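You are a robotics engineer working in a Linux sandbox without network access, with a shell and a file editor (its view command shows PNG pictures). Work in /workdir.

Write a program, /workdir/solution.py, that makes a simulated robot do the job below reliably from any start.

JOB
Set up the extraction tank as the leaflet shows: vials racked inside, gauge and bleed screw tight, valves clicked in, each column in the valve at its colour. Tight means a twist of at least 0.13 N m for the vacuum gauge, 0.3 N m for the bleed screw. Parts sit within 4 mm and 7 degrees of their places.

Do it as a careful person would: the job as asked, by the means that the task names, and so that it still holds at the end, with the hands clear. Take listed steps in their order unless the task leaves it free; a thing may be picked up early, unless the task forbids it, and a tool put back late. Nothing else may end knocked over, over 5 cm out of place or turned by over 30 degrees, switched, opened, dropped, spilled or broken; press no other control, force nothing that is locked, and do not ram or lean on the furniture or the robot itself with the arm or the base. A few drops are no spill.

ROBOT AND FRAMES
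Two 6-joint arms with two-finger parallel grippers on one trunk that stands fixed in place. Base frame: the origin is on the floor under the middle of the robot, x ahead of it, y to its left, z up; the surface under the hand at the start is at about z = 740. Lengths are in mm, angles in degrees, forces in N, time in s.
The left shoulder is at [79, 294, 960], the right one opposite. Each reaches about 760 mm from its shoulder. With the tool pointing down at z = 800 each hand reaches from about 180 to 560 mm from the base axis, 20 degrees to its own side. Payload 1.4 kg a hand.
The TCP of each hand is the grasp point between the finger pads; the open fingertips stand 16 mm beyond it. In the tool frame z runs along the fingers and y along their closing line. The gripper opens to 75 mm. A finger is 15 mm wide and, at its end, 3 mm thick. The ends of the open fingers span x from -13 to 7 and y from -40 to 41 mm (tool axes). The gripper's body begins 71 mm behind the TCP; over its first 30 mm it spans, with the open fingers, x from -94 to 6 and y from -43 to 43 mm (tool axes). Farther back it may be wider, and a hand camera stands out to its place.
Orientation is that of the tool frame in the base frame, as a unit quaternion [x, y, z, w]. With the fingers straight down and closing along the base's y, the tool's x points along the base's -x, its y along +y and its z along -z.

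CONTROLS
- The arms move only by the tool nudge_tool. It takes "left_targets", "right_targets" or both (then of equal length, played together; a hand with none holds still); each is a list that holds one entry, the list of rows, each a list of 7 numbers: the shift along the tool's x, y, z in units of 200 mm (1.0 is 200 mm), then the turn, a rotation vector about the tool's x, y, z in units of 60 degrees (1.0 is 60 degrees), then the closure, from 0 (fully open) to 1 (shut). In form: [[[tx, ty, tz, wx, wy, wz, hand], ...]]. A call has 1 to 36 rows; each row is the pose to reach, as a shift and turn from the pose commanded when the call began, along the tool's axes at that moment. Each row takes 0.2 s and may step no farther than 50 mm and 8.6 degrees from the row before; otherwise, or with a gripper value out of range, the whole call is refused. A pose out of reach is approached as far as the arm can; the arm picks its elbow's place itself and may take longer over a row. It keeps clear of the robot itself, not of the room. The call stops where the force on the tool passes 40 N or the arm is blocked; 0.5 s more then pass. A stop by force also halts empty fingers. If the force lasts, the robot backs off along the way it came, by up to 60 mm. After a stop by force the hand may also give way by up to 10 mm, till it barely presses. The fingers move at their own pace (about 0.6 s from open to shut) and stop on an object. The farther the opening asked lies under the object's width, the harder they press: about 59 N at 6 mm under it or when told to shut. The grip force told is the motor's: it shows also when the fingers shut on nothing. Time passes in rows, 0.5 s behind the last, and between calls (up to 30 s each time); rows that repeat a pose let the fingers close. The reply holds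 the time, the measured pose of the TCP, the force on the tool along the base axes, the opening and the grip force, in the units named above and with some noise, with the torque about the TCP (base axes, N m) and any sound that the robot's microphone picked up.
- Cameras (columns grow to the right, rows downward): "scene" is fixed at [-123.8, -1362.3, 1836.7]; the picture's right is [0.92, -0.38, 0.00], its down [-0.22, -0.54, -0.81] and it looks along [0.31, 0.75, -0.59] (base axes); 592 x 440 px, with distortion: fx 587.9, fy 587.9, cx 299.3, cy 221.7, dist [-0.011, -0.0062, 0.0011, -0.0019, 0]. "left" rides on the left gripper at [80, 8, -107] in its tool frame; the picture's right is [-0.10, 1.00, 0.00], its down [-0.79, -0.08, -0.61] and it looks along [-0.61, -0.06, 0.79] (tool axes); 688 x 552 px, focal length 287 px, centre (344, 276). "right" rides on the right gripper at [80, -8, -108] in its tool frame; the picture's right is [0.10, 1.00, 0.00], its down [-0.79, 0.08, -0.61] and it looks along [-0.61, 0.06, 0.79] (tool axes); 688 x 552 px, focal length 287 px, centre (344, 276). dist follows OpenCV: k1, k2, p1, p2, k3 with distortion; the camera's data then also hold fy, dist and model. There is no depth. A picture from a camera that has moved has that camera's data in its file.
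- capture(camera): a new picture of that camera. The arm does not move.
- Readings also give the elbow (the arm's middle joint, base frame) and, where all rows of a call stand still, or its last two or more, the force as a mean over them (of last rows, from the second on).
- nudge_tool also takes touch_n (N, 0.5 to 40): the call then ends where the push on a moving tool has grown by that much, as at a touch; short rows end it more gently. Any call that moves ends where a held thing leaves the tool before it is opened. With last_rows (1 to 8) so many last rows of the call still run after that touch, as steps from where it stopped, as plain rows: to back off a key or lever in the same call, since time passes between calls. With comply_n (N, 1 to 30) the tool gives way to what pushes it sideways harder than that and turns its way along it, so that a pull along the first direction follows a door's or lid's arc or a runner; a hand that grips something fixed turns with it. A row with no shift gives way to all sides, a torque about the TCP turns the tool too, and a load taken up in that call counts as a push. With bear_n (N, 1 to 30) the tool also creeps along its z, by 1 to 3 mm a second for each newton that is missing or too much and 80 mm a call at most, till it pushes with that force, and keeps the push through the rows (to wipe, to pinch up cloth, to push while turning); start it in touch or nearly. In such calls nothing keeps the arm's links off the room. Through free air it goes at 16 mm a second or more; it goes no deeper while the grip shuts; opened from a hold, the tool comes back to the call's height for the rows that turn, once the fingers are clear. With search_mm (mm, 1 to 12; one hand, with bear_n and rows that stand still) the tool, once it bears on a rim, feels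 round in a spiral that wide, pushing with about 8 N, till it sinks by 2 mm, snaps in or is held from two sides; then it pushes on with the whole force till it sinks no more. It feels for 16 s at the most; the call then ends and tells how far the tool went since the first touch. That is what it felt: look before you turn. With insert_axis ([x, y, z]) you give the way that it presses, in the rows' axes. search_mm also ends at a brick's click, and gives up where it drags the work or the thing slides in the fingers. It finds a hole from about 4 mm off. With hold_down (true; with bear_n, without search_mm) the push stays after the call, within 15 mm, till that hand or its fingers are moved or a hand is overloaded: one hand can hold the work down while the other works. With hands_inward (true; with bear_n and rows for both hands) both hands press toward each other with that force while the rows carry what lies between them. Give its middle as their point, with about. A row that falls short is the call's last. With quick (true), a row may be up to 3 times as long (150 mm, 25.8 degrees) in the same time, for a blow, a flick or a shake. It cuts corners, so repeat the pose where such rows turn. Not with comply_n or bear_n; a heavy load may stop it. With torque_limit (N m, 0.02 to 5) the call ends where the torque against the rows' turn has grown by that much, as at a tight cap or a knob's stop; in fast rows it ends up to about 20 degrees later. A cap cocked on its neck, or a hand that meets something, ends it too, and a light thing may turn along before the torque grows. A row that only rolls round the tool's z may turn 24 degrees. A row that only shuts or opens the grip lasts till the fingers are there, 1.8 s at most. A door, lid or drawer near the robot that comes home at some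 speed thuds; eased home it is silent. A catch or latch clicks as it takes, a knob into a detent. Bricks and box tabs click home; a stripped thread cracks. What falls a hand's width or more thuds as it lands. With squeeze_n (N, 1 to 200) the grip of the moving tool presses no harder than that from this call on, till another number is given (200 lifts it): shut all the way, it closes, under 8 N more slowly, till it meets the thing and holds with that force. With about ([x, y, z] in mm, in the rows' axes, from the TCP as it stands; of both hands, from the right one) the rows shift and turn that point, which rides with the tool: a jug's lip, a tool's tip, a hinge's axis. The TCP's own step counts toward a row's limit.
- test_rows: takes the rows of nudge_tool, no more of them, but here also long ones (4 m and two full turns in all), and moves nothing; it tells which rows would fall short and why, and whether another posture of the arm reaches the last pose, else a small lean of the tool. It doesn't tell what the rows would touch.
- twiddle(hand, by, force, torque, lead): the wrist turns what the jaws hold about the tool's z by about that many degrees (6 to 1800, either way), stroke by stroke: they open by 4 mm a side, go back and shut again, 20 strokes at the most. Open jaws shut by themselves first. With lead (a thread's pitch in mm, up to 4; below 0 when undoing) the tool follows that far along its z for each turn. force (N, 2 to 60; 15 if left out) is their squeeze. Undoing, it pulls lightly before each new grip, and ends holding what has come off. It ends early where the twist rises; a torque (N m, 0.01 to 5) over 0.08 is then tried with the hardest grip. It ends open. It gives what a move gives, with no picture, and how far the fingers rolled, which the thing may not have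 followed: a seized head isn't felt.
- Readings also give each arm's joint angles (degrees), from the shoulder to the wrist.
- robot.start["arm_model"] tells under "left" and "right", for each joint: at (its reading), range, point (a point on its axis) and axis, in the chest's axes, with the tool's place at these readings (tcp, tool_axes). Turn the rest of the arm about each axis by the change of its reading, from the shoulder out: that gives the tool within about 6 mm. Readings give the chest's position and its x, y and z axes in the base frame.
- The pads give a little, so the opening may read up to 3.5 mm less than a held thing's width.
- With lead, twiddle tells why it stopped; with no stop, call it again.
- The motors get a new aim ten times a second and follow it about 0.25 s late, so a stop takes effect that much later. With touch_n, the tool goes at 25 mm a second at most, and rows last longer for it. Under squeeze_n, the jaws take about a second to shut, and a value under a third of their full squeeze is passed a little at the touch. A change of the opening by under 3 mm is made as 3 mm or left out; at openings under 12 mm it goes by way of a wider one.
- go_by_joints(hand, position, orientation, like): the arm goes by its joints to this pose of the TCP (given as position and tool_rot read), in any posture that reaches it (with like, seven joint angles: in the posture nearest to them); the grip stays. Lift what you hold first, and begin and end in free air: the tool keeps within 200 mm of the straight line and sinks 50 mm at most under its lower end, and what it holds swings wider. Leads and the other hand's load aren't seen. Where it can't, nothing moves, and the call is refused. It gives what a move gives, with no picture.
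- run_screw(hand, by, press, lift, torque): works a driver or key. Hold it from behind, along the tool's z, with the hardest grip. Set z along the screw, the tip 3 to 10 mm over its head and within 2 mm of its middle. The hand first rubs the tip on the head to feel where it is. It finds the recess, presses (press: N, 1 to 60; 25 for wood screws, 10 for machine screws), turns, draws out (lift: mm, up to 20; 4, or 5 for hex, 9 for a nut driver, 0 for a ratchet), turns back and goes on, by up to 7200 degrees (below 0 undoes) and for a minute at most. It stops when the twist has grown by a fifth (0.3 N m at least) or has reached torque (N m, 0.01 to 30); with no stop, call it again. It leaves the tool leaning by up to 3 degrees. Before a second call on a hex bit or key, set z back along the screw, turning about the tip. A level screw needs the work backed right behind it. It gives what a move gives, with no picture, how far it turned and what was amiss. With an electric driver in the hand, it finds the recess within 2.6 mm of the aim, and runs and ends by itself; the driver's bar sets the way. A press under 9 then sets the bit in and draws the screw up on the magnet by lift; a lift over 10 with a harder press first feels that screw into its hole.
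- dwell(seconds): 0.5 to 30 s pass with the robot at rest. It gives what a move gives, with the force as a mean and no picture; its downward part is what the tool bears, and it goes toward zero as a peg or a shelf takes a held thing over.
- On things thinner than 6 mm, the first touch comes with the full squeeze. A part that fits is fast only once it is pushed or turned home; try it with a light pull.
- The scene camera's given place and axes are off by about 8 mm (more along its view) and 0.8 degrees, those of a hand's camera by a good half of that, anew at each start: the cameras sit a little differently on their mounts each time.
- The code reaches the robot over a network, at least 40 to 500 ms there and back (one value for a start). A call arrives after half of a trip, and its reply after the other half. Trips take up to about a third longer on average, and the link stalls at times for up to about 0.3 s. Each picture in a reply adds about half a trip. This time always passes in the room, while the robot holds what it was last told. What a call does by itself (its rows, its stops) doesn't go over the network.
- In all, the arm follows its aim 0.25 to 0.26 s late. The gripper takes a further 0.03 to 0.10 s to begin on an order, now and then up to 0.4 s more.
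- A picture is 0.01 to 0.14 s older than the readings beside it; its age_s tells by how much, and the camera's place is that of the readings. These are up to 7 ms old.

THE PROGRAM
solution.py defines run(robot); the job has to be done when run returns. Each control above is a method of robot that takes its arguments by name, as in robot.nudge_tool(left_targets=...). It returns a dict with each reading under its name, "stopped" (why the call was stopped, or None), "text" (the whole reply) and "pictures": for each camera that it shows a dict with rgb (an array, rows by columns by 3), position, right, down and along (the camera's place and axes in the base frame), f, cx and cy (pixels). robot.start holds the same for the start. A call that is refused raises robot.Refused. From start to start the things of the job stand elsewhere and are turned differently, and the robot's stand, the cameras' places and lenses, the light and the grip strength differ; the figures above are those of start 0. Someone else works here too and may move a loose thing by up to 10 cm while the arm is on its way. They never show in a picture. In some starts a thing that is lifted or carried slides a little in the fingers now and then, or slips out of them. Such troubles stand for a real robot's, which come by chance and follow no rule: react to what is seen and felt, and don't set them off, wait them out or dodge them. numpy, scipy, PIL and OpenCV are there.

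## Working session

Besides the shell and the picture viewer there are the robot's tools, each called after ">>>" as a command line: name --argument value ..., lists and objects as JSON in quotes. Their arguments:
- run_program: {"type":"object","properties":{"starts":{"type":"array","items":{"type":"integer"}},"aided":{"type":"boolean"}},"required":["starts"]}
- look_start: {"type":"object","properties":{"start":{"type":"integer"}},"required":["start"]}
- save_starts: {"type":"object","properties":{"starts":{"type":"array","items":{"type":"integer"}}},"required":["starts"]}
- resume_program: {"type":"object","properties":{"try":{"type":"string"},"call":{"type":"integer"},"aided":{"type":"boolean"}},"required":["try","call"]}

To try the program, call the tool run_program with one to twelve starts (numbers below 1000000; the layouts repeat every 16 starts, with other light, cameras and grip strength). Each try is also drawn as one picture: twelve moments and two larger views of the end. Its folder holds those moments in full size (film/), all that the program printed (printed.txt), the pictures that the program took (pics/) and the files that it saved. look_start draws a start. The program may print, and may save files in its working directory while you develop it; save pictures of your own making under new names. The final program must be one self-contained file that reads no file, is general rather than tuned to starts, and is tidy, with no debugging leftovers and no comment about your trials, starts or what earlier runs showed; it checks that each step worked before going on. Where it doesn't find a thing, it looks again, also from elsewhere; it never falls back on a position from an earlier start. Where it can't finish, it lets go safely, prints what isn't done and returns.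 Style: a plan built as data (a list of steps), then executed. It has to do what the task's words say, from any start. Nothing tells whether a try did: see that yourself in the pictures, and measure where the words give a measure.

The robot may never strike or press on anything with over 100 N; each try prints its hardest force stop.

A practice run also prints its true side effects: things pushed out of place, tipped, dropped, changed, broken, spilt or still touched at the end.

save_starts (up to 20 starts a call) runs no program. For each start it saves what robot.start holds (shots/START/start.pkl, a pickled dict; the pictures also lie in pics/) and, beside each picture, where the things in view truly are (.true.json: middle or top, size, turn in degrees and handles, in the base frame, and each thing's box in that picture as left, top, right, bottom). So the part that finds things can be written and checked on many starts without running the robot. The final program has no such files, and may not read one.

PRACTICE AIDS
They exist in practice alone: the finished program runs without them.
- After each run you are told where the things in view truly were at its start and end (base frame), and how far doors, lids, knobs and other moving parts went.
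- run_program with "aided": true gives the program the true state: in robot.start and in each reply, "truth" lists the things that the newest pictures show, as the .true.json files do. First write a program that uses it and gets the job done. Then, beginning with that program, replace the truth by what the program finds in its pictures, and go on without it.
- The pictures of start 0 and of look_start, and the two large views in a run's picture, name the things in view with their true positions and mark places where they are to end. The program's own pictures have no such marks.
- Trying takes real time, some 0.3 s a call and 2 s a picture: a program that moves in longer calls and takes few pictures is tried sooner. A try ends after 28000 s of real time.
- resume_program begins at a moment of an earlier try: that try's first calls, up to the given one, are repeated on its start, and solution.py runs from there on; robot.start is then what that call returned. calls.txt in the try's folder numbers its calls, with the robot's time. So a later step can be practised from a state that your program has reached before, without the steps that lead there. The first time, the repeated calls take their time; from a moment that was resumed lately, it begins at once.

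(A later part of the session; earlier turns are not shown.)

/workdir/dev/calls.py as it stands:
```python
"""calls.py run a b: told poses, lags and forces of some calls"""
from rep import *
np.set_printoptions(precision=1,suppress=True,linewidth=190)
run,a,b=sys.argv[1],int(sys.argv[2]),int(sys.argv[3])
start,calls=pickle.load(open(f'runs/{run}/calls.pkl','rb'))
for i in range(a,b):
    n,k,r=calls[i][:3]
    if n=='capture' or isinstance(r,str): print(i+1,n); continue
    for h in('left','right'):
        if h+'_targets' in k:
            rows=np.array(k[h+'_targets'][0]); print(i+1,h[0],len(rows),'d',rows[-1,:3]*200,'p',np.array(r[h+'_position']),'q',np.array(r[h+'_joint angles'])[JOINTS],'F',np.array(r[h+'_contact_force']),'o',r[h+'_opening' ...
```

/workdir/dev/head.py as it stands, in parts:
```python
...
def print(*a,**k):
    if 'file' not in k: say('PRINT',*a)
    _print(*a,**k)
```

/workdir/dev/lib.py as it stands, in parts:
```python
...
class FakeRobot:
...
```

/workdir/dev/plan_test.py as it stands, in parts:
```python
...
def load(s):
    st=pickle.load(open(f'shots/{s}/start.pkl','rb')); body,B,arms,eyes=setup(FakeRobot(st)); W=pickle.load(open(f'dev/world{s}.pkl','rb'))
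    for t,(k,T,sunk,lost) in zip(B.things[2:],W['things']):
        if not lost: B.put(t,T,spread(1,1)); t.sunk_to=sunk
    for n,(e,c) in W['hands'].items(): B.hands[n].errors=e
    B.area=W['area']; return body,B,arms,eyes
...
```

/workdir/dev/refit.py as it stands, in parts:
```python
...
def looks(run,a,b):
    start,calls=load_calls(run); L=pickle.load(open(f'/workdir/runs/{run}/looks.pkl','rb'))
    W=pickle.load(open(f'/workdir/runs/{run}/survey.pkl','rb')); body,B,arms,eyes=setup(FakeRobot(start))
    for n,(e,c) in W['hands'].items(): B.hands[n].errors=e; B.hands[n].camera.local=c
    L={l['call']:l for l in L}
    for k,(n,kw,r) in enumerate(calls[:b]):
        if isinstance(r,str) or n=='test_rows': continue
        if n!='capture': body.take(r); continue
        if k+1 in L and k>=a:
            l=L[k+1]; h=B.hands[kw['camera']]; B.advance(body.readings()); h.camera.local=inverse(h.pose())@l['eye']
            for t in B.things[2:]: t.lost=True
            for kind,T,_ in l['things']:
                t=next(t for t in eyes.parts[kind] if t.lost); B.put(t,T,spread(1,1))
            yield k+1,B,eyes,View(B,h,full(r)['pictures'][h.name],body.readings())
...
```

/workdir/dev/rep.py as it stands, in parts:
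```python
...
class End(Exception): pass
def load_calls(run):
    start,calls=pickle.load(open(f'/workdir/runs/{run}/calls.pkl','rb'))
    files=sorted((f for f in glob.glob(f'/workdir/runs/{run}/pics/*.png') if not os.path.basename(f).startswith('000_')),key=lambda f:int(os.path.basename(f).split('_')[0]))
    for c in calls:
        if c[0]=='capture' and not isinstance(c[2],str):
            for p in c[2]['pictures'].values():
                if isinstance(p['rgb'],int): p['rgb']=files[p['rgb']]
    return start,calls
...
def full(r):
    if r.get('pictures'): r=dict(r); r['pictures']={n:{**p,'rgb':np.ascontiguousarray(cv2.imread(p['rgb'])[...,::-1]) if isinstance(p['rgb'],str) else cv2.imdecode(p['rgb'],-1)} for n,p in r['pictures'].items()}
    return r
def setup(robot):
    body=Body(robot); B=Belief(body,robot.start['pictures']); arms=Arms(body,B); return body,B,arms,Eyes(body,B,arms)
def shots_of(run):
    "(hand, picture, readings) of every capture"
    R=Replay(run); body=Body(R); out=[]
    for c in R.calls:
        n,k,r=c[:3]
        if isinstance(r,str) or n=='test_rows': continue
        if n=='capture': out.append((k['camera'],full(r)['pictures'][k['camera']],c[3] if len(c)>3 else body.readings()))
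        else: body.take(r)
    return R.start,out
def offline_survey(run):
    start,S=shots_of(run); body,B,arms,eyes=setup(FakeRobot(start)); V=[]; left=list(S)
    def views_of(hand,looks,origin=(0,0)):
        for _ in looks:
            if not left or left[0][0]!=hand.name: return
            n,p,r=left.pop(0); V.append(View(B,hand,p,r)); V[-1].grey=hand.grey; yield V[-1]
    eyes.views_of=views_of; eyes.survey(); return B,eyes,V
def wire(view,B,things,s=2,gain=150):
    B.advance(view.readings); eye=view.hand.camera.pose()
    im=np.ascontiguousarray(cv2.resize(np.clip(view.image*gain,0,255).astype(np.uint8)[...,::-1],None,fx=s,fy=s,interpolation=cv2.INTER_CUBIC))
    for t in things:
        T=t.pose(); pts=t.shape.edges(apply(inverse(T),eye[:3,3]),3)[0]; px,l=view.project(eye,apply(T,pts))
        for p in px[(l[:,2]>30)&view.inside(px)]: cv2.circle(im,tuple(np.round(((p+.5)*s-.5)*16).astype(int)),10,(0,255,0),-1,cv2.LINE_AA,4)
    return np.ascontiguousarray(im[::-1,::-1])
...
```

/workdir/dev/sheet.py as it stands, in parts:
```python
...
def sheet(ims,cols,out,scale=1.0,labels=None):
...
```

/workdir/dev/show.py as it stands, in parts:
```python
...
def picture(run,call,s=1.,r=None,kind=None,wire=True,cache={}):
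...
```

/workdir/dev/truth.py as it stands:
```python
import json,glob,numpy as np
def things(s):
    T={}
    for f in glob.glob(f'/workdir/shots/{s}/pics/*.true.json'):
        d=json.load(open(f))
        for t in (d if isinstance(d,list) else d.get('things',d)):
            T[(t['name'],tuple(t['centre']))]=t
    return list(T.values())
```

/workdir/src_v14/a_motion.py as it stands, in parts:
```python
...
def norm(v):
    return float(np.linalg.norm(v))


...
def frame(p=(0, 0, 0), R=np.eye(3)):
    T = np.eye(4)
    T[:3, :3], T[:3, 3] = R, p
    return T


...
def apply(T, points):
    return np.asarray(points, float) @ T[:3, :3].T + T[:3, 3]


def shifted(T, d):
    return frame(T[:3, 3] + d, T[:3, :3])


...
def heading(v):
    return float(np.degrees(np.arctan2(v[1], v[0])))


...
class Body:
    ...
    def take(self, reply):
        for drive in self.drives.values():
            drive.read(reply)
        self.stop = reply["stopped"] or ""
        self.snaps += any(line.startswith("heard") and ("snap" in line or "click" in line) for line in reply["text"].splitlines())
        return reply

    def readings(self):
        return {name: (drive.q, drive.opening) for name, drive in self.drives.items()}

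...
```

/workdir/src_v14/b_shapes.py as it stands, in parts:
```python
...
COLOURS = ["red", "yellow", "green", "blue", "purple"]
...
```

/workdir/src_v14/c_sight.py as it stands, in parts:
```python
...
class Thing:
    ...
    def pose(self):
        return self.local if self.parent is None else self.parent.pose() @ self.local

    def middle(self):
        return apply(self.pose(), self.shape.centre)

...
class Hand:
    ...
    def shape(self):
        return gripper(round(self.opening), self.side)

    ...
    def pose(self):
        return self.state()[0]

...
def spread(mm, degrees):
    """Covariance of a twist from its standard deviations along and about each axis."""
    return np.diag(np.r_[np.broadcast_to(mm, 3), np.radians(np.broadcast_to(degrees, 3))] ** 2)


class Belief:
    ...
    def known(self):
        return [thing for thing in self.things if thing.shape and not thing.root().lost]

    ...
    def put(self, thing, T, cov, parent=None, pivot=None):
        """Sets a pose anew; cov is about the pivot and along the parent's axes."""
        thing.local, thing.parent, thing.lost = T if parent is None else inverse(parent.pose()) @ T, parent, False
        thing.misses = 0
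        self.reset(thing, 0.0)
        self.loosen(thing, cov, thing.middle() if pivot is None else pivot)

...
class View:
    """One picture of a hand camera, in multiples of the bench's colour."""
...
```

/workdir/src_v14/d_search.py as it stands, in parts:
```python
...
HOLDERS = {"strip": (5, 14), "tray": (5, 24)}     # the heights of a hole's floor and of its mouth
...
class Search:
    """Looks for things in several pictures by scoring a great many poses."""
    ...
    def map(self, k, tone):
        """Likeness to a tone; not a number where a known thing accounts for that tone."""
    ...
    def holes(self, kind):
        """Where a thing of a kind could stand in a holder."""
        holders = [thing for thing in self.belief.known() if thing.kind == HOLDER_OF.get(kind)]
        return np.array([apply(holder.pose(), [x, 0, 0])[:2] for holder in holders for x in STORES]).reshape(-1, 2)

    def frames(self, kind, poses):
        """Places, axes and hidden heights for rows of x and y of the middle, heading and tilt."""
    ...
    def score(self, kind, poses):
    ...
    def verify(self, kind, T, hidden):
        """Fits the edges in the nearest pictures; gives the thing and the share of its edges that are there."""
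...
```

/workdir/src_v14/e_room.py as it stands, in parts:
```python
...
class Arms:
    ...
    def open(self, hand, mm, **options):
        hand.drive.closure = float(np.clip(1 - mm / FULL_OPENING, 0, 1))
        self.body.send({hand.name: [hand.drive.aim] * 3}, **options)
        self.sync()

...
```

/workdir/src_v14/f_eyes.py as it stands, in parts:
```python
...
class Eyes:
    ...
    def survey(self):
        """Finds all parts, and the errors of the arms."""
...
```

View /workdir/v/a.png

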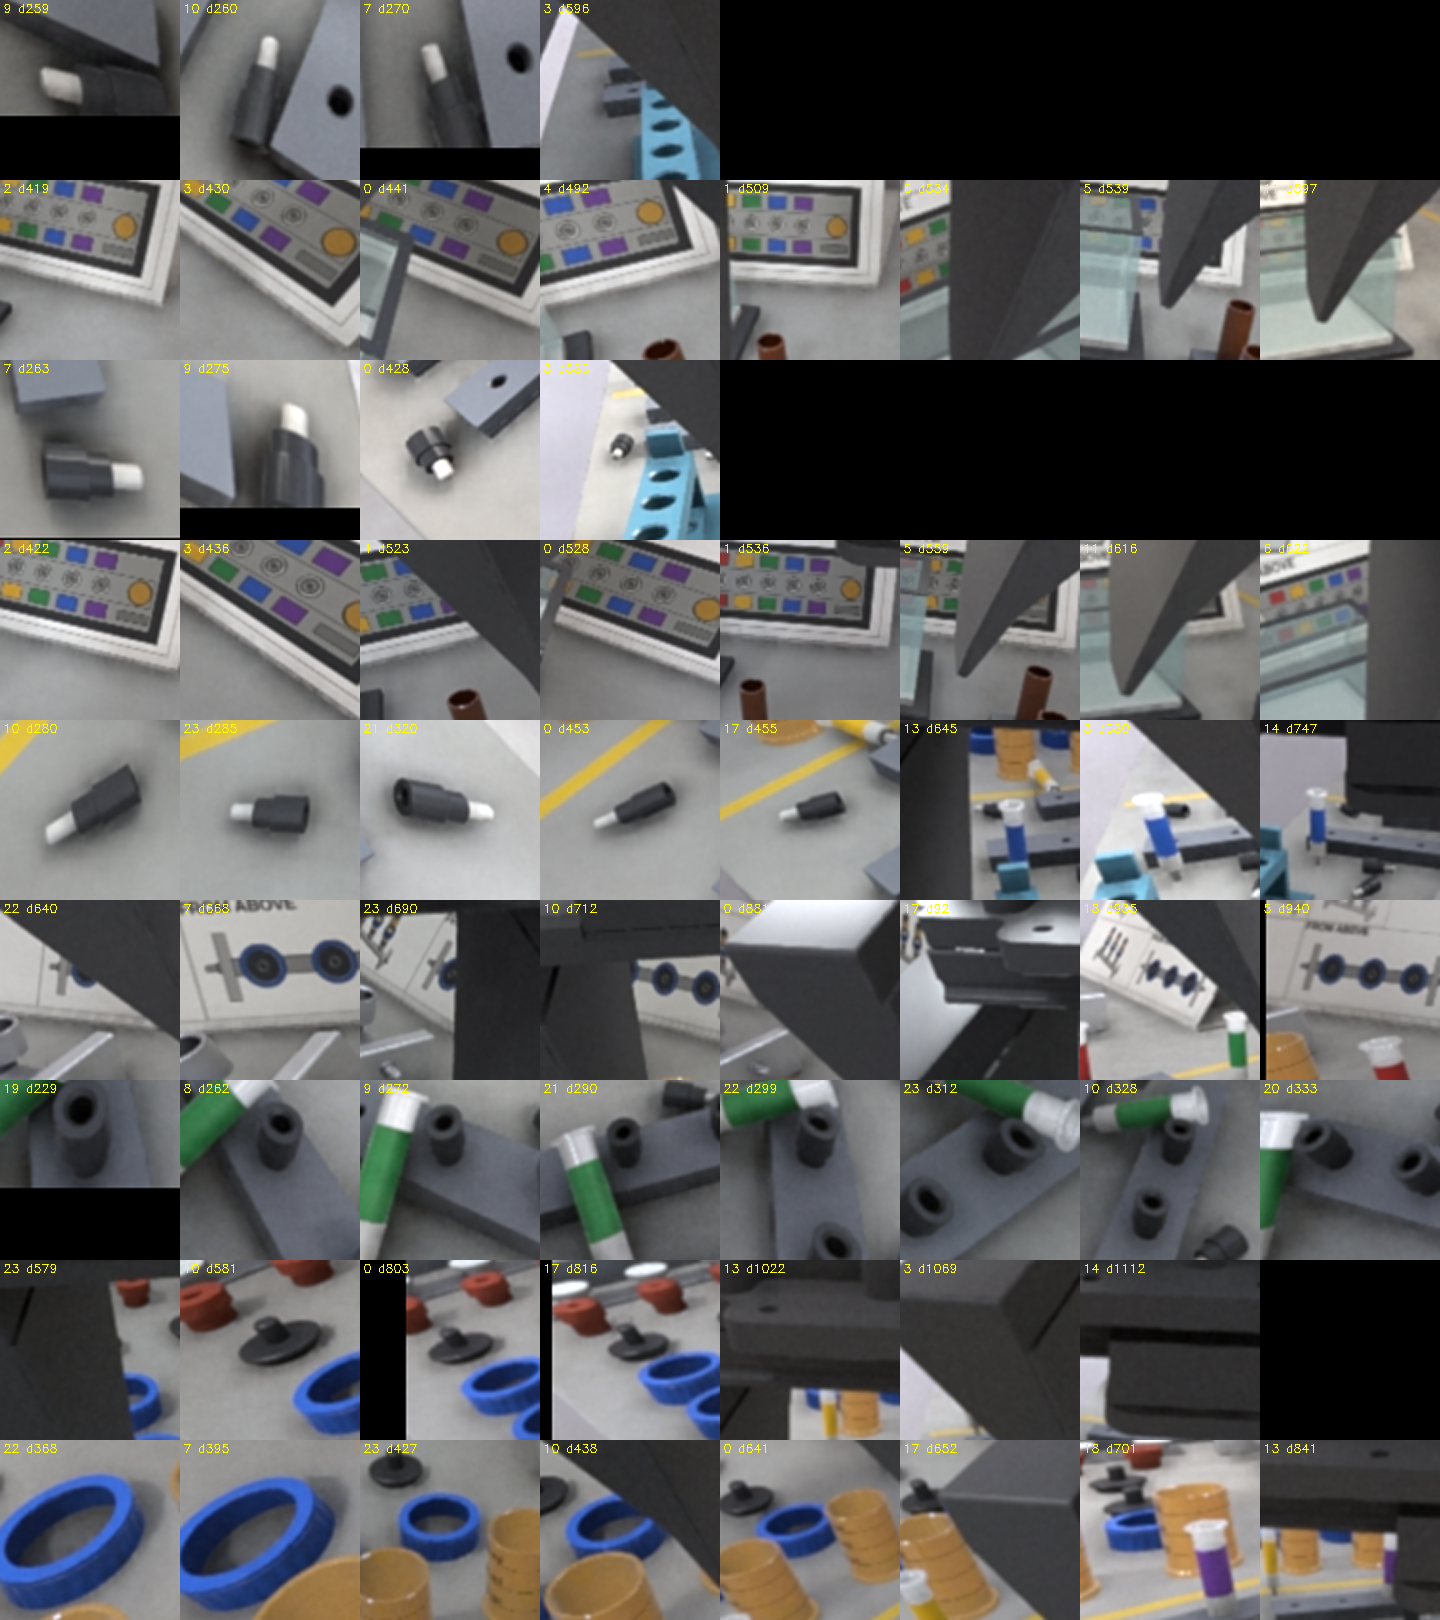

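```bash
cd /workdir; cat > dev/t_wire.py <<'E'
"""t_wire.py run:view,view ..: the survey's result (as saved) drawn into survey views"""
from rep import *
ims=[]
for a in sys.argv[1:]:
    run,ks=a.split(':'); W=pickle.load(open(f'/workdir/runs/{run}/survey.pkl','rb'))
    start,calls=load_calls(run); body,B,arms,eyes=setup(FakeRobot(start)); S=[]
    for n,k,r in calls[:70]:
        if isinstance(r,str) or n=='test_rows': continue
        if n=='capture': S.append((k['camera'],r,body.readings()))
        else: body.take(r)
    for t,(k,T,sunk,lost) in zip(B.things[2:],W['things']):
        if not lost: B.put(t,T,spread(1,1)); t.sunk_to=sunk
    for n,(e,c) in W['hands'].items(): B.hands[n].errors=e; B.hands[n].camera.local=c
    print(run,[(t.kind,t.middle().round(0),round(heading(t.pose()[:3,0]))) for t in B.known() if t.kind in('strip','tray',*COLOURS)])
    for k in map(int,ks.split(',')):
        n,r,rd=S[k]; ims.append(wire(View(B,B.hands[n],full(r)['pictures'][n],rd),B,B.known(),1))
sheet(ims,2,'/workdir/v/a.png')
E
cd dev; python t_wire.py 014_start34:10 014_start41:7 014_start42:10 014_start47:10 | sed 's/array//g'
```

```text
014_start34 [('strip', ([301., 171., 747.]), 0), ('strip', ([301., 243., 747.]), 0), ('tray', ([ 314., -209.,  752.]), -179), ('red', ([499., 216., 775.]), 169), ('yellow', ([220., 303., 775.]), 39), ('green', ([388., 300., 775.]), -71), ('blue', ([259., 328., 775.]), 6), ('purple', ([339., 313., 775.]), -171)]
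014_start41 [('strip', ([407., 172., 747.]), 0), ('strip', ([407., 243., 747.]), -180), ('tray', ([ 415., -224.,  752.]), -1), ('red', ([591., 250., 775.]), -41), ('yellow', ([276., 340., 775.]), 45), ('green', ([551., 306., 775.]), 169), ('blue', ([350., 300., 775.]), -177), ('purple', ([408., 244., 781.]), -4)]
014_start42 [('strip', ([414., 117., 747.]), 0), ('strip', ([424., 216., 747.]), 5), ('tray', ([ 539., -355.,  752.]), -170), ('red', ([520., 226., 780.]), -89), ('yellow', ([370., 280., 747.]), 22), ('green', ([636., 199., 774.]), 4), ('blue', ([319.,  73., 776.]), 36), ('purple', ([468., 283., 746.]), 68)]
014_start47 [('strip', ([468., 191., 747.]), -180), ('strip', ([468., 119., 747.]), -180), ('tray', ([ 460., -275.,  752.]), -174), ('red', ([627., 235., 774.]), 101), ('yellow', ([358., 256., 775.]), 101), ('green', ([534., 143., 758.]), -127), ('blue', ([545., 248., 775.]), 97), ('purple', ([469., 192., 781.]), -66)]
```

View /workdir/v/a.png

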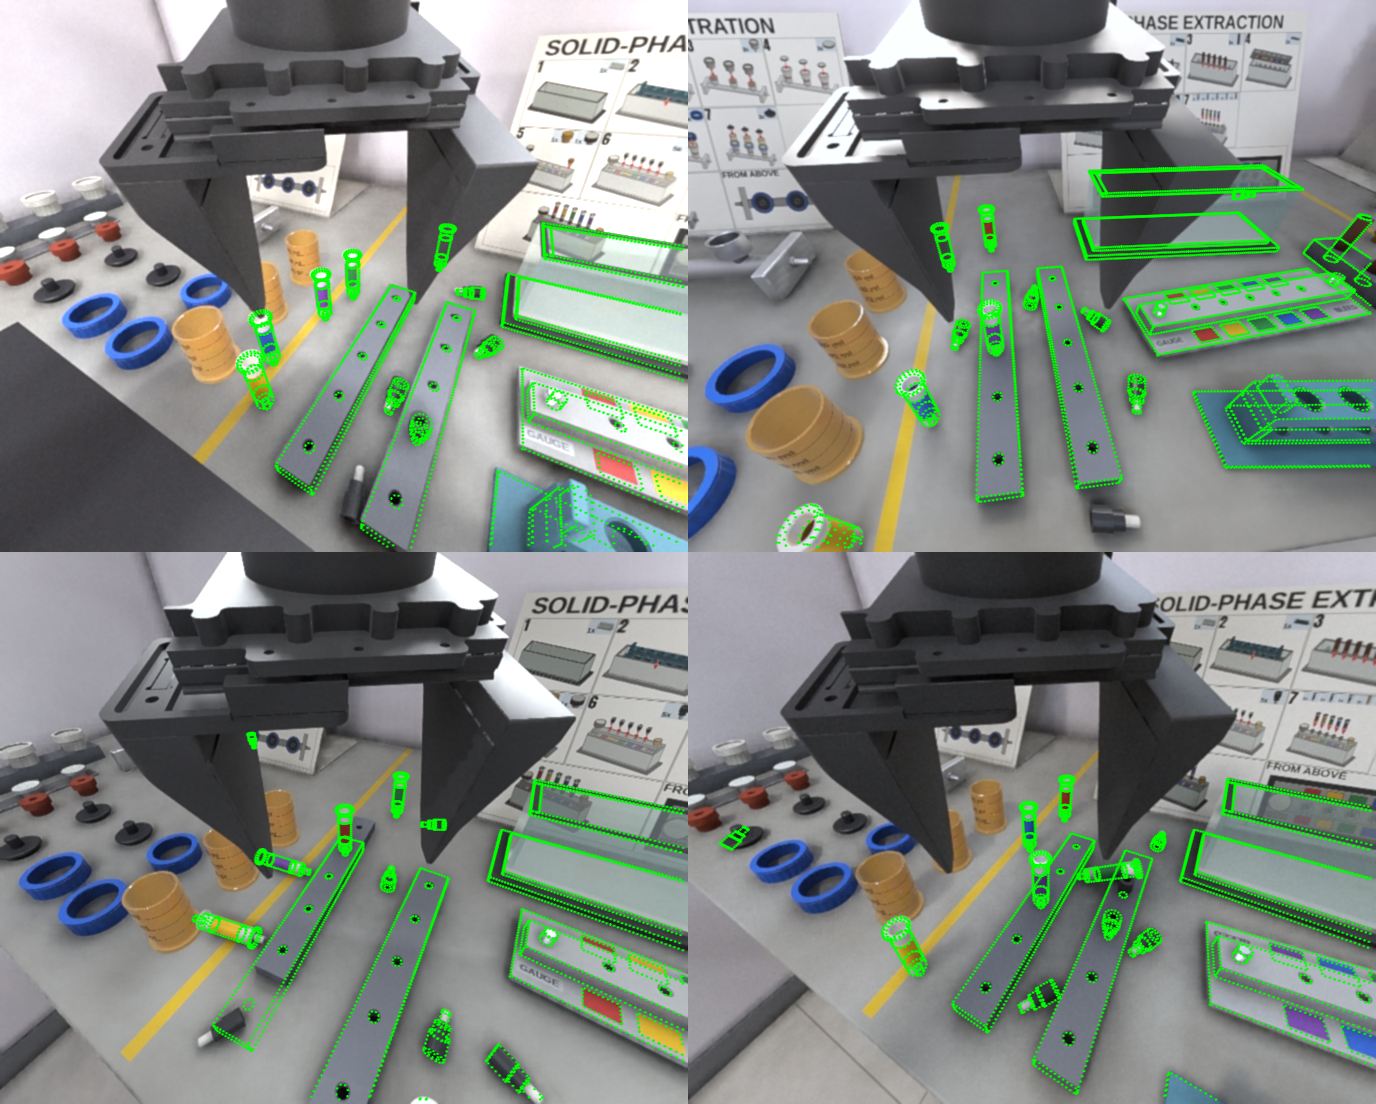

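```bash
cd /workdir; grep -A14 "STEP valve 5" runs/014_start34/log.txt | cut -c1-200; grep "PHANTOM\|found\|not shown" runs/014_start{27,34,41,47}/log.txt | cut -c1-150; cat > /tmp/sh.py <<'E'
import pickle,glob,numpy as np,collections
D=collections.defaultdict(list)
for s in (23,28,29,32,33,36,37):
    for l in pickle.load(open(f'runs/014_start{s}/looks.pkl','rb')):
        for k,T,sh in l['things']:
            if sh is None or T[2,3]>765 or k in('lid','rack','tank','strip','tray'): continue
            d=np.linalg.norm(T[:3,3]-l['eye'][:3,3])
            k=k if k in('valve','vial','gauge','screw') else 'col'
            D[k,'up' if T[2,2]>.9 else 'lying',0 if d<200 else 200 if d<300 else 300].append(sh)
for k in sorted(D): print(k,len(D[k]),np.percentile(D[k],[2,10,25,50,75]).round(2))
E
python /tmp/sh.py
```

```text
 615  1276 STEP valve 5 clicked in
 615  1276  plan valve [ 588.  -180.9  747.3] axis [ 0.6  0.5 -0.5] right a135 w14 [-4.6  0.  23.7] cost 14.7 STOP [ 504.9 -249.5  747.2] None  0.8s
 617  1282   look r val0.20
 617  1282   relocate valve
 623  1294   not shown valve [0.21, 0.06, 0.27]
 623  1294   not shown valve [0.21, 0.06, 0.27]
 623  1294   COMB valve
 639  1337   not shown valve [0.46, 0.19, 0.3]
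 639  1337   PHANTOM valve [ 603.9 -128.1  748.1]
 650  1360   not shown valve []
 650  1360   PHANTOM valve [526.4 662.5 746.5]
 665  1406   not shown valve []
 665  1406   PHANTOM valve [ 536.6 -701.   747.2]
 687  1480   not shown valve [0.38, 0.53]
 687  1480   PHANTOM valve [197.  197.8 745.8]
runs/014_start27/log.txt: 743  1751   not shown valve [0.25, 0.12, 0.29]
runs/014_start27/log.txt: 743  1751   not shown valve [0.24, 0.14, 0.24]
runs/014_start27/log.txt: 759  1803   not shown valve []
runs/014_start27/log.txt: 759  1803   PHANTOM valve [ 708.6 -724.4  746.9]
runs/014_start27/log.txt: 777  1866   not shown valve [0.37, 0.51]
runs/014_start27/log.txt: 777  1866   PHANTOM valve [ 743.1 -146.8  748.3]
runs/014_start27/log.txt: 813  2003   not shown valve [0.46, 0.5, 0.46]
runs/014_start27/log.txt: 813  2003   PHANTOM valve [ 748.2 -224.4  748.7]
runs/014_start27/log.txt: 835  2071   not shown valve []
runs/014_start27/log.txt: 835  2071   PHANTOM valve [ 715.2 -714.3  750.7]
runs/014_start27/log.txt: 853  2135   not shown valve [0.57, 0.53]
runs/014_start27/log.txt: 853  2135   PHANTOM valve [ 735.9 -143.3  748.5]
runs/014_start27/log.txt: 868  2195   not shown valve []
runs/014_start27/log.txt: 868  2195   PHANTOM valve [466.  448.2 748.1]
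runs/014_start34/log.txt: 623  1294   not shown valve [0.21, 0.06, 0.27]
runs/014_start34/log.txt: 623  1294   not shown valve [0.21, 0.06, 0.27]
runs/014_start34/log.txt: 639  1337   not shown valve [0.46, 0.19, 0.3]
runs/014_start34/log.txt: 639  1337   PHANTOM valve [ 603.9 -128.1  748.1]
runs/014_start34/log.txt: 650  1360   not shown valve []
runs/014_start34/log.txt: 650  1360   PHANTOM valve [526.4 662.5 746.5]
runs/014_start34/log.txt: 665  1406   not shown valve []
runs/014_start34/log.txt: 665  1406   PHANTOM valve [ 536.6 -701.   747.2]
runs/014_start34/log.txt: 687  1480   not shown valve [0.38, 0.53]
runs/014_start34/log.txt: 687  1480   PHANTOM valve [197.  197.8 745.8]
runs/014_start34/log.txt: 711  1554   not shown valve []
runs/014_start34/log.txt: 711  1554   PHANTOM valve [136.4  87.7 748.3]
runs/014_start34/log.txt: 728  1603   not shown valve [0.3, 0.26, 0.1]
runs/014_start34/log.txt: 728  1603   PHANTOM valve [ 604.1 -180.6  749.7]
runs/014_start34/log.txt: 743  1639   not shown valve []
runs/014_start34/log.txt: 743  1639   PHANTOM valve [516.5 671.5 746.5]
runs/014_start34/log.txt: 759  1705   not shown valve []
runs/014_start34/log.txt: 759  1705   PHANTOM valve [298.6 677.5 756. ]
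runs/014_start34/log.txt: 775  1749   not shown valve []
runs/014_start34/log.txt: 775  1749   PHANTOM valve [136.5  87.2 748.4]
runs/014_start34/log.txt: 786  1771   not shown valve []
runs/014_start34/log.txt: 786  1771   PHANTOM valve [ 542.8 -701.   747. ]
runs/014_start34/log.txt: 801  1820   not shown valve []
runs/014_start34/log.txt: 801  1820   PHANTOM valve [517.3 668.2 746.7]
runs/014_start34/log.txt: 817  1880   not shown valve []
runs/014_start34/log.txt: 817  1880   PHANTOM valve [299.3 682.6 756.1]
runs/014_start41/log.txt:  35   105   not shown rack [0.09, 0.12, 0.17]
runs/014_start41/log.txt:  35   105   not shown rack [0.09, 0.12, 0.17]
runs/014_start41/log.txt:  41   122   found rack [330.9 -34.3 774.4]
runs/014_start41/log.txt: 743  1594   not shown valve [0.27, 0.26, 0.22]
runs/014_start41/log.txt: 743  1594   not shown valve [0.27, 0.26, 0.22]
runs/014_start41/log.txt: 749  1612   found valve [ 709.4 -270.7  752.1]
runs/014_start41/log.txt: 839  1785   not shown valve [0.12, 0.19, 0.05]
runs/014_start41/log.txt: 839  1785   not shown valve [0.12, 0.19, 0.05]
runs/014_start41/log.txt: 845  1803   found valve [ 711.4 -127.8  748.3]
runs/014_start47/log.txt: 590  1233   not shown valve [0.49, 0.45, 0.18]
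runs/014_start47/log.txt: 590  1233   not shown valve [0.49, 0.45, 0.18]
runs/014_start47/log.txt: 607  1283   not shown valve [0.3, 0.54]
runs/014_start47/log.txt: 607  1283   PHANTOM valve [739.  -55.1 746.5]
runs/014_start47/log.txt: 623  1327   not shown valve [0.48, 0.31, 0.41]
runs/014_start47/log.txt: 623  1327   PHANTOM valve [ 742.  -110.4  746. ]
runs/014_start47/log.txt: 643  1390   not shown valve []
runs/014_start47/log.txt: 643  1390   PHANTOM valve [ 701.  -690.2  751.4]
runs/014_start47/log.txt: 663  1446   found valve [728.4 -76.2 748.2]
runs/014_start47/log.txt: 688  1502   not shown valve [0.16, 0.27, 0.24]
runs/014_start47/log.txt: 688  1502   not shown valve [0.16, 0.27, 0.24]
runs/014_start47/log.txt: 705  1554   not shown valve [0.32, 0.33, 0.36]
runs/014_start47/log.txt: 705  1554   PHANTOM valve [ 741.2 -181.9  745.9]
runs/014_start47/log.txt: 722  1605   found valve [516.9 119.7 760.4]
('col', 'up', 0) 71 [0.55 0.75 0.84 0.89 0.92]
('col', 'up', 200) 327 [0.72 0.8  0.87 0.92 0.96]
('col', 'up', 300) 582 [0.69 0.83 0.89 0.92 0.95]
('gauge', 'up', 0) 6 [0.81 0.83 0.86 0.88 0.9 ]
('gauge', 'up', 200) 35 [0.71 0.74 0.75 0.85 0.89]
('gauge', 'up', 300) 31 [0.66 0.74 0.82 0.85 0.91]
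('screw', 'up', 0) 14 [0.   0.03 0.73 0.96 0.98]
('screw', 'up', 200) 53 [0.85 0.91 0.95 0.97 0.99]
('screw', 'up', 300) 77 [0.81 0.84 0.95 0.98 1.  ]
('valve', 'lying', 0) 108 [0.25 0.7  0.8  0.88 0.92]
('valve', 'lying', 200) 171 [0.32 0.69 0.82 0.9  0.96]
('valve', 'lying', 300) 381 [0.26 0.53 0.73 0.88 0.95]
('valve', 'up', 0) 23 [0.54 0.6  0.69 0.74 0.81]
('valve', 'up', 200) 87 [0.52 0.78 0.83 0.86 0.9 ]
('valve', 'up', 300) 212 [0.6  0.73 0.79 0.86 0.92]
('vial', 'up', 0) 233 [0.15 0.16 0.25 0.52 0.78]
('vial', 'up', 200) 512 [0.23 0.68 0.82 0.9  0.96]
('vial', 'up', 300) 108 [0.27 0.83 0.91 0.95 0.98]
```

```bash
cd /workdir; python dev/show.py 014_start34 683n,685n,687n,684n 0.55; cp v/a.png v/b.png;  python dev/show.py 014_start41 745n,747n,749n 0.55; python -c "
import cv2,numpy as np
a=cv2.imread('v/b.png');b=cv2.imread('v/a.png');w=max(a.shape[1],b.shape[1])
cv2.imwrite('v/a.png',np.vstack([cv2.copyMakeBorder(x,0,0,0,w-x.shape[1],0) for x in (a,b)]))"
```

```text
(no output)
```

View /workdir/v/a.png

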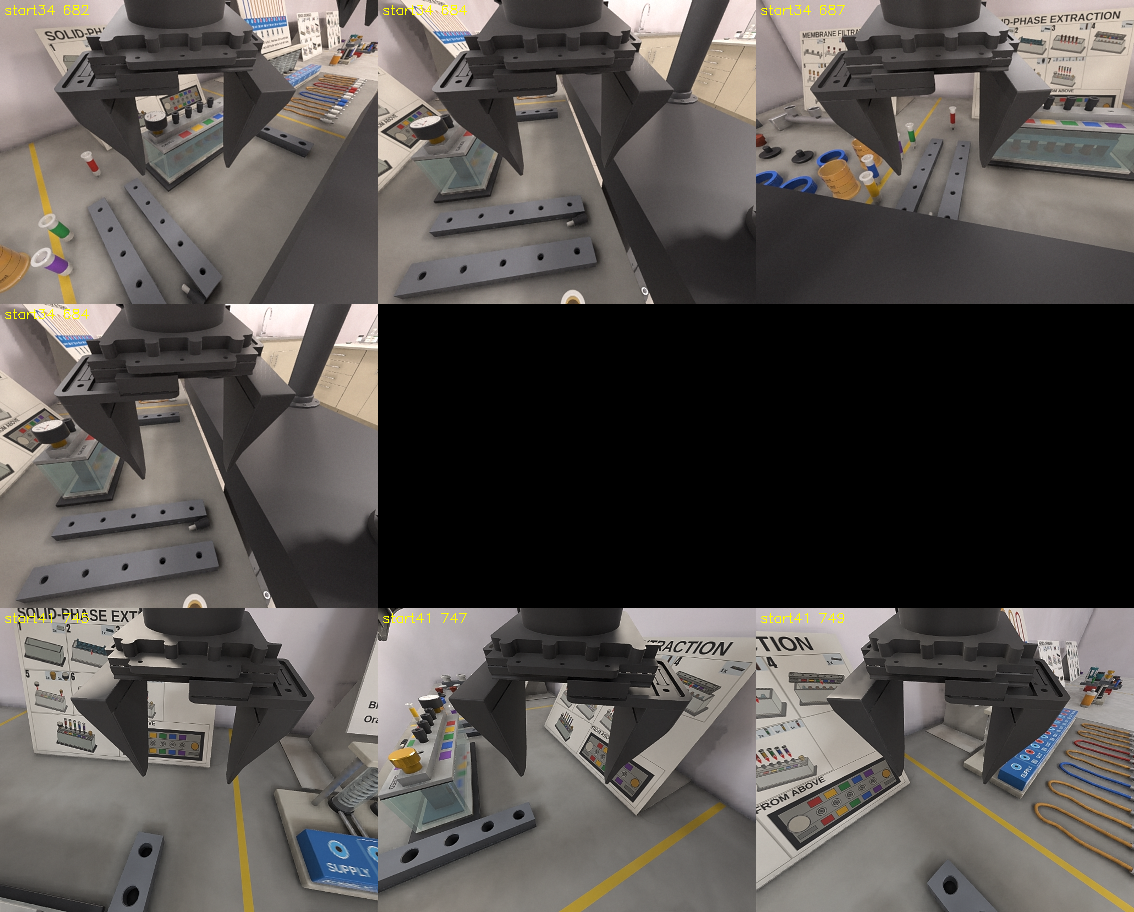

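```bash
cd /workdir; cat > dev/t_strip.py <<'E'
"""for each run: strips/trays as found and shifted by a hole: score, support; valve-in-hole candidates"""
from rep import *
_f=Search.find
def find(s,wanted,*a):
    r=_f(s,wanted,*a)
    for t in r:
        if t.kind in HOLDERS:
            o=[]
            for k in (-1,0,1):
                T=shifted(t.local,48*k*t.local[:3,0]); m=apply(T,t.shape.centre)
                o.append('%.2f/%.2f'%(s.score(t.kind,np.array([[*m[:2],heading(T[:3,0]),0]]))[0],s.verify(t.kind,T,0)[1]))
            print('  ',t.kind,t.middle().round(0),*o)
    if 'valve' in wanted and not DONE:
        DONE.append(1); H=s.holes('valve'); P=np.c_[H,np.zeros_like(H)]
        print('   holes',' '.join('%.2f/%.2f'%(sc,s.verify('valve',frame(p,R),h)[1]) for sc,p,R,h in zip(s.score('valve',P),*s.frames('valve',P))))
        raise End()
    return r
Search.find=find
for run in sys.argv[1:]:
    print(run,flush=True); DONE=[]
    try: offline_survey(run)
    except End: pass
E
export OPENBLAS_NUM_THREADS=1; cd dev; python t_strip.py 014_start{42,47,23,27,28,29} > /tmp/a1.txt & python t_strip.py 014_start{32,33,34,36,37,41} > /tmp/a2.txt; wait; cat /tmp/a[12].txt; grep -n '"strip"\|"valve"' ../src/b_shapes.py; grep -n "TONES" -A4 ../src/b_shapes.py | head -12
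```

```text
014_start42
   strip [415. 117. 747.] 0.14/0.65 0.31/0.71 0.11/0.53
   strip [424. 215. 747.] 0.11/0.56 0.14/0.50 0.25/0.64
   tray [ 539. -354.  752.] -0.01/0.37 0.08/0.54 0.04/0.39
   holes -0.13/0.13 -0.13/0.10 -0.12/0.10 -0.11/0.08 -0.11/0.13 -0.09/0.10 -0.13/0.13 -0.12/0.12 -0.14/0.14 -0.13/0.35
014_start47
   tray [ 460. -274.  752.] 0.04/0.44 0.19/0.68 0.07/0.53
   strip [469. 191. 747.] 0.02/0.38 0.29/0.56 0.08/0.44
   strip [468. 119. 747.] 0.04/0.39 0.26/0.58 0.17/0.50
   holes -0.11/0.15 -0.11/0.14 -0.14/0.25 -0.12/0.12 -0.15/0.08 -0.12/0.16 0.02/0.73 0.16/0.79 -0.12/0.09 -0.12/0.12
014_start23
   strip [468. 124. 747.] 0.02/0.67 0.18/0.82 -0.01/0.59
   tray [ 551. -263.  752.] -0.04/0.58 0.03/0.80 -0.05/0.52
   strip [421. 195. 747.] 0.13/0.69 0.04/0.57 -0.02/0.55
   holes -0.12/0.06 -0.12/0.08 -0.11/0.10 0.23/0.84 -0.03/0.10 -0.11/0.54 -0.13/0.08 -0.12/0.09 -0.14/0.09 -0.05/0.10
014_start27
   strip [465.  72. 747.] 0.09/0.54 0.32/0.72 0.12/0.56
   strip [465. 144. 747.] 0.08/0.47 0.30/0.65 0.12/0.53
   tray [ 489. -301.  752.] 0.03/0.46 0.14/0.71 0.07/0.51
   holes -0.12/0.08 -0.12/0.09 0.27/0.89 -0.11/0.12 -0.15/0.16 -0.11/0.16 -0.13/0.10 -0.11/0.08 -0.12/0.09 -0.14/0.14
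014_start28
   tray [ 411. -332.  752.] 0.04/0.51 0.19/0.76 0.05/0.57
   strip [405.  72. 747.] 0.05/0.57 0.19/0.66 0.04/0.52
   strip [430. 131. 747.] 0.04/0.36 0.13/0.46 -0.03/0.31
   holes -0.04/0.10 -0.12/0.11 0.18/0.80 -0.11/0.09 -0.14/0.20 -0.12/0.10 -0.12/0.41 -0.12/0.13 -0.13/0.51 -0.13/0.23
014_start29
   tray [ 354. -361.  752.] 0.03/0.49 0.13/0.76 0.05/0.63
   strip [315.  20. 747.] 0.10/0.58 0.27/0.69 0.07/0.52
   strip [314.  93. 747.] -0.05/0.67 0.14/0.70 -0.02/0.51
   holes -0.11/0.12 0.18/0.89 0.23/0.86 0.34/0.91 -0.10/0.16 -0.04/0.15 -0.11/0.10 -0.13/0.09 -0.12/0.36 -0.12/0.20
014_start32
   tray [ 424. -342.  752.] -0.01/0.75 0.08/0.83 -0.03/0.59
   strip [404.  68. 747.] 0.02/0.61 0.16/0.67 0.00/0.47
   strip [382. 137. 747.] -0.01/0.52 0.13/0.68 -0.02/0.43
   holes -0.13/0.10 0.26/0.86 -0.11/0.09 0.39/0.87 0.38/0.83 -0.12/0.13 -0.15/0.12 -0.14/0.50 -0.10/0.06 -0.12/0.12
014_start33
   strip [461.  36. 747.] -0.03/0.52 0.09/0.70 -0.04/0.49
   tray [ 513. -431.  752.] -0.03/0.48 -0.00/0.59 -0.03/0.78
   strip [497. -18. 747.] 0.01/0.65 0.12/0.80 0.01/0.58
   holes -0.12/0.14 -0.11/0.46 -0.12/0.13 -0.11/0.07 -0.11/0.10 -0.12/0.11 -0.09/0.05 -0.11/0.09 -0.11/0.10 0.50/0.91
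014_start34
   strip [301. 171. 747.] 0.05/0.57 0.22/0.69 0.06/0.62
   tray [ 314. -208.  752.] 0.03/0.49 0.20/0.67 0.06/0.57
   strip [301. 244. 747.] 0.03/0.47 0.21/0.64 0.04/0.59
   holes -0.14/0.09 -0.12/0.15 -0.12/0.12 0.09/0.85 -0.05/0.13 -0.13/0.13 -0.13/0.08 -0.12/0.07 -0.13/0.11 -0.11/0.11
014_start36
   strip [358. -32. 747.] 0.02/0.53 0.19/0.74 0.06/0.64
   strip [358.  40. 747.] -0.01/0.53 0.13/0.72 -0.02/0.57
   tray [ 357. -414.  752.] -0.02/0.50 0.06/0.73 -0.00/0.61
   holes 0.43/0.82 -0.13/0.09 0.16/0.79 -0.11/0.09 -0.12/0.06 -0.11/0.14 -0.11/0.17 -0.14/0.45 -0.14/0.16 -0.11/0.10
014_start37
   strip [465.  23. 747.] 0.07/0.62 0.30/0.84 0.10/0.66
   tray [ 442. -374.  752.] 0.08/0.60 0.17/0.73 0.01/0.51
   strip [475.  86. 747.] 0.04/0.43 0.20/0.56 -0.01/0.40
   holes -0.11/0.11 -0.12/0.06 -0.12/0.07 -0.11/0.13 -0.11/0.08 -0.13/0.12 -0.11/0.17 -0.12/0.14 -0.13/0.11 -0.17/0.18
014_start41
   tray [ 416. -223.  752.] 0.09/0.65 0.21/0.78 0.05/0.50
   strip [408. 171. 747.] 0.09/0.64 0.23/0.70 0.06/0.51
   strip [407. 244. 747.] 0.01/0.38 0.17/0.56 -0.01/0.44
   holes -0.10/0.07 -0.13/0.09 -0.12/0.07 -0.10/0.10 -0.12/0.08 -0.12/0.11 -0.12/0.16 -0.14/0.41 -0.12/0.09 -0.11/0.10
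155:    "strip": Shape(brick(117.8, 16, (0, 14), "slate"), *[rod(3.8, decal(14), "hole", x) for x in STORES]),
160:    "valve": Shape(rod(3.1, (0, 10), "white"), rod(5.6, (10, 18), "black"), rod(7.2, (18, 32), "black"),
5:TONES = {
6-    "black": (0.39, 0.4, 0.42), "hole": (0.18, 0.18, 0.18), "white": (1.45, 1.45, 1.47), "grey": (1.22, 1.25, 1.28),
7-    "floor": (1.06, 1.14, 1.13), "slate": (0.72, 0.78, 0.88), "teal": (0.53, 0.8, 0.95), "brown": (0.64, 0.42, 0.33),
8-    "pit": (0.33, 0.5, 0.6), "brass": (1.2, 0.93, 0.3), "red": (1.21, 0.47, 0.45), "yellow": (1.41, 1.18, 0.39), "green": (0.44, 0.96, 0.57),
9-    "blue": (0.43, 0.7, 1.33), "purple": (0.81, 0.53, 1.1), "glass": None,
--
49:        self.opaque = np.array([TONES[tone] is not None for _, tone in bricks], bool)
50:        self.tones = np.array([TONES[tone] for _, tone in bricks + rods if TONES[tone]])
51-        a, b, c = (self.corners[:, list(k)] for k in zip(*FACES))
52-        normals = unit(np.cross(b - a, c - a))
53-        normals *= np.sign(((a - self.corners.mean(1, keepdims=True)) * normals).sum(2, keepdims=True))
54-        self.normals, self.offsets = normals, (normals * a).sum(2)
```

```bash
cd /workdir; cat dev/lg.sh; dev/lg.sh 014_start27 679 745 190
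```

```text
#!/bin/bash
# lg.sh run first last : the log between two calls, without noise
awk -v a=$2 -v b=$3 '$1>=a && $1<=b' /workdir/runs/$1/log.txt | grep -v '<nudge_tool>  stops so far: [0-9]*$' | sed -E 's/ (str|tra)[0-9.]+//g; s/stopped in row ([0-9]+) \([a-z]+ hand\): the arm was blocked; the commanded pose is now the measured one/BLOCKED r\1/g; s/\| stops so far.*//; s/stops so far.*//; s/  +/ /g; s/\[ /[/g; s/^ *([0-9]+) [0-9]+/\1/' | grep -v "hardest press" | cut -c1-${4:-150}
679 look r 
679 STEP valve 3 clicked in
679 plan valve [394.7 101.8 745.6] axis [1. -0. -0.] left a90 w32 [-4.5 -2. 16.1] cost 21.2 STOP [317.6 -189.2 747.2] None 7.4s
683 look l val0.51
685 straddle (395 109 756 y-91 p25) err [1.2 0.1 -0. ] open 40
686 grasp 31.5/32.1 50N
688 look l val0.79 shift [-0.4 0.1 -1.2] 0.5deg
689 carry (317 -209 786 y-180 p-14) open 31.5 [0.1 -4.5 27.4] lean 1.1
691 lower [-0.4 2. 2.2] -> [-0.6 2.9 0.2] F [-2.6 1.7 4.1]
695 look l 
695 put valve [-1.1 1.6 -0.2] lean 1.8
695 plan valve [316.1 -203.6 746.6] axis [-0. -1. -0.] right a55 w14 [-2.5 0. 29.7] cost 6.4 0.7s
699 look r rac0.36
705 straddle (315 -220 755 y-91 p-36) err [0.1 0.1 1.5] open 28
706 grasp 13.0/14.4 50N
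708 look r rac0.34 val0.99 shift [-0.3 -0. 1. ] 1.5deg
710 look r rac0.32 val1.00 shift [-0.4 0.1 0.9] 0.4deg
710 carry (408 -118 901 y31 p53) open 13.0 [0.4 4.8 21.3] lean 1.2
712 look l rac0.49 val0.90 shift [0.4 -0. -0.1] 0.7deg
713 side look [0.4 4.8 21.3] -> [-0.8 4. 19.9] lean 0.7
718 lower [-0.2 -0.3 13.1] -> [5.8 2.5 10. ] F [-0.8 -0.4 2.1]
719 push 5 [5.4 2. 9.3] F [-0.7 0.9 5.9] lean 1.0
721 push 11 [4.5 -0.1 7.2] F [0.4 -0.9 11.8] lean 1.0
723 look r rac0.29 val0.99 shift [-0.5 0. 0.3] 0.3deg
723 NOT ENTERED [7.9 1.8 10.5] lean 1.8 
726 look r rac0.35 val1.00 shift [-0.3 0. 0.4] 0.3deg
728 lower [0.3 0.3 13.6] -> [2.6 1.6 9.7] F [-6. -3.6 9.7]
729 push 5 [2.2 1.3 9.2] F [-0.1 -0.7 6.9] lean 0.3
731 push 11 [-1.3 -0.1 4.5] F [2. -1. 7.8] lean 0.1
733 look r rac0.29 val0.97 shift [-0.6 0. 0.6] 0.6deg
733 entered [2.3 1.3 6.9] lean 1.3 
736 <nudge_tool> heard: thud, thud
737 look r rac0.46 val0.11
737 relocate valve
743 not shown valve [0.25, 0.12, 0.29]
743 not shown valve [0.24, 0.14, 0.24]
743 COMB valve
```

```bash
cd /workdir; python dev/calls.py 014_start27 728 737 | cut -c1-220; python dev/show.py 014_start27 723n,726n,733n,733,737n 2.4 75 valve
```

```text
729 r 3 d [30.9  1.8 -5.5] p [ 412.  -125.6  882.7] q [ 25.    3.1 139.7 -15.   85.9  -3.5] F [-0.1 -0.7  6.9] o 13.0 
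730 r 3 d [-37.8  -1.7  -1.7] p [ 412.7 -125.6  883.7] q [ 25.    3.  140.1 -15.7  85.9  -3.4] F [ 0.9 -0.3  3. ] o 13.0 
731 r 4 d [ 81.2   4.6 -11.8] p [ 408.8 -126.4  878.2] q [ 25.1   3.2 140.7 -15.9  86.   -3.6] F [ 2.  -1.   7.8] o 13.0 
732 r 4 d [-75.8  -2.6  -8.7] p [ 410.9 -125.8  880.3] q [ 25.    3.2 140.7 -16.5  85.8  -3.6] F [-0.7 -1.5  3.2] o 13.0 
733 capture
734 r 2 d [-2.8 -0.2  0.5] p [ 410.9 -125.4  880.3] q [ 25.1   3.2 140.9 -16.9  85.9  -3.6] F [-0.4 -1.1  3.3] o 13.0 
735 r 3 d [0. 0. 0.] p [ 411.2 -126.   880.3] q [ 25.    3.2 140.9 -16.9  85.8  -3.6] F [ 0.2 -0.1  0.4] o 27.8 
736 r 4 d [-39.5  -2.9 -25.4] p [ 412.4 -127.6  915.6] q [ 24.7  -2.1 136.4  -7.1  85.7  -3.9] F [ 0.1 -0.2 -1.3] o 27.8 
737 capture
```

View /workdir/v/a.png

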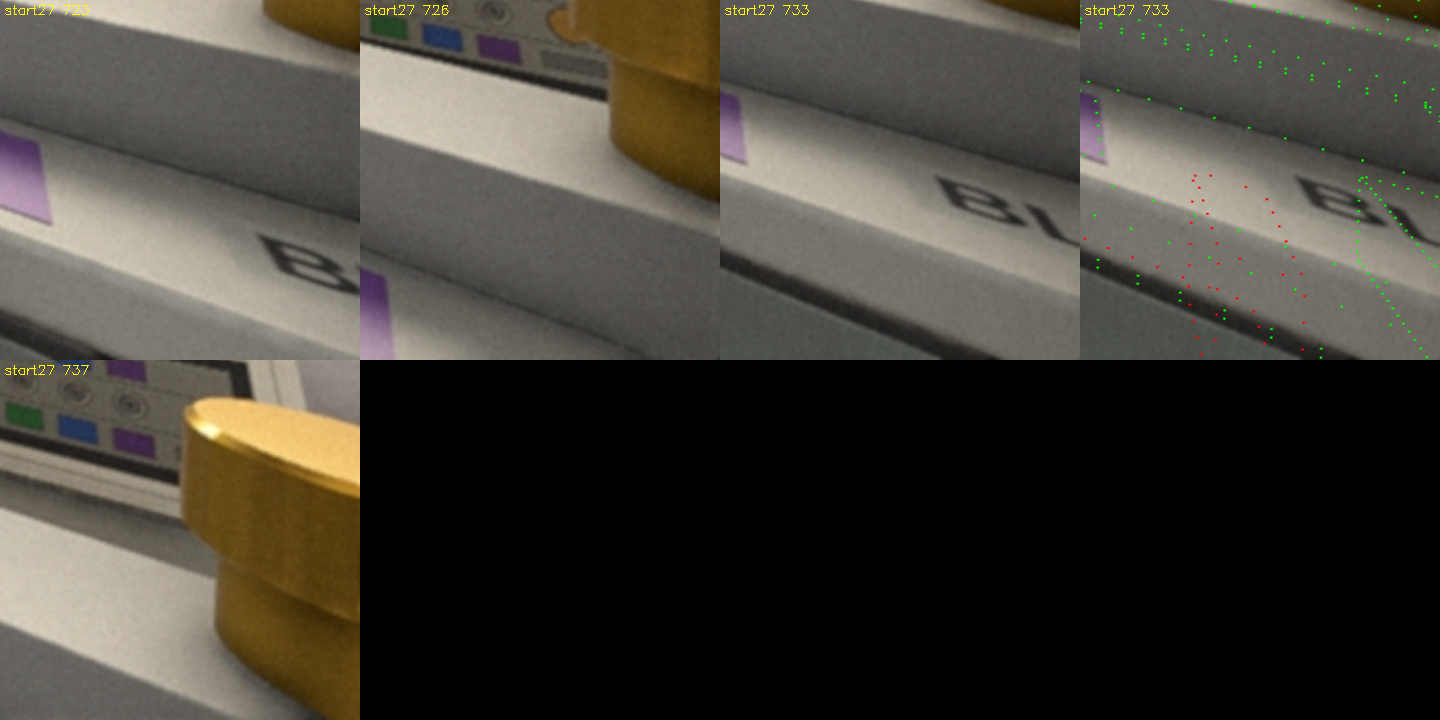

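```bash
cd /workdir; cat > dev/crop.py <<'E'
"""crop.py run calls x,y,r scale : crops (in upright picture coordinates)"""
from show import *
a=sys.argv[1:]; x,y,r=map(int,a[2].split(',')); s=float(a[3])
ims=[]
for c in a[1].split(','):
    im=picture(a[0],int(c.rstrip('n')),s,None,None,c[-1]!='n')[int((y-r)*s):int((y+r)*s),int((x-r)*s):int((x+r)*s)].copy(); cv2.putText(im,c,(4,14),0,.5,(0,255,255),1); ims.append(im)
sheet(ims,max(1,min(len(ims),1500//ims[0].shape[1])),'v/a.png')
E
python dev/crop.py 014_start27 723n,726n,733n,733,737n,737 344,300,100 2.4
```

```text
(no output)
```

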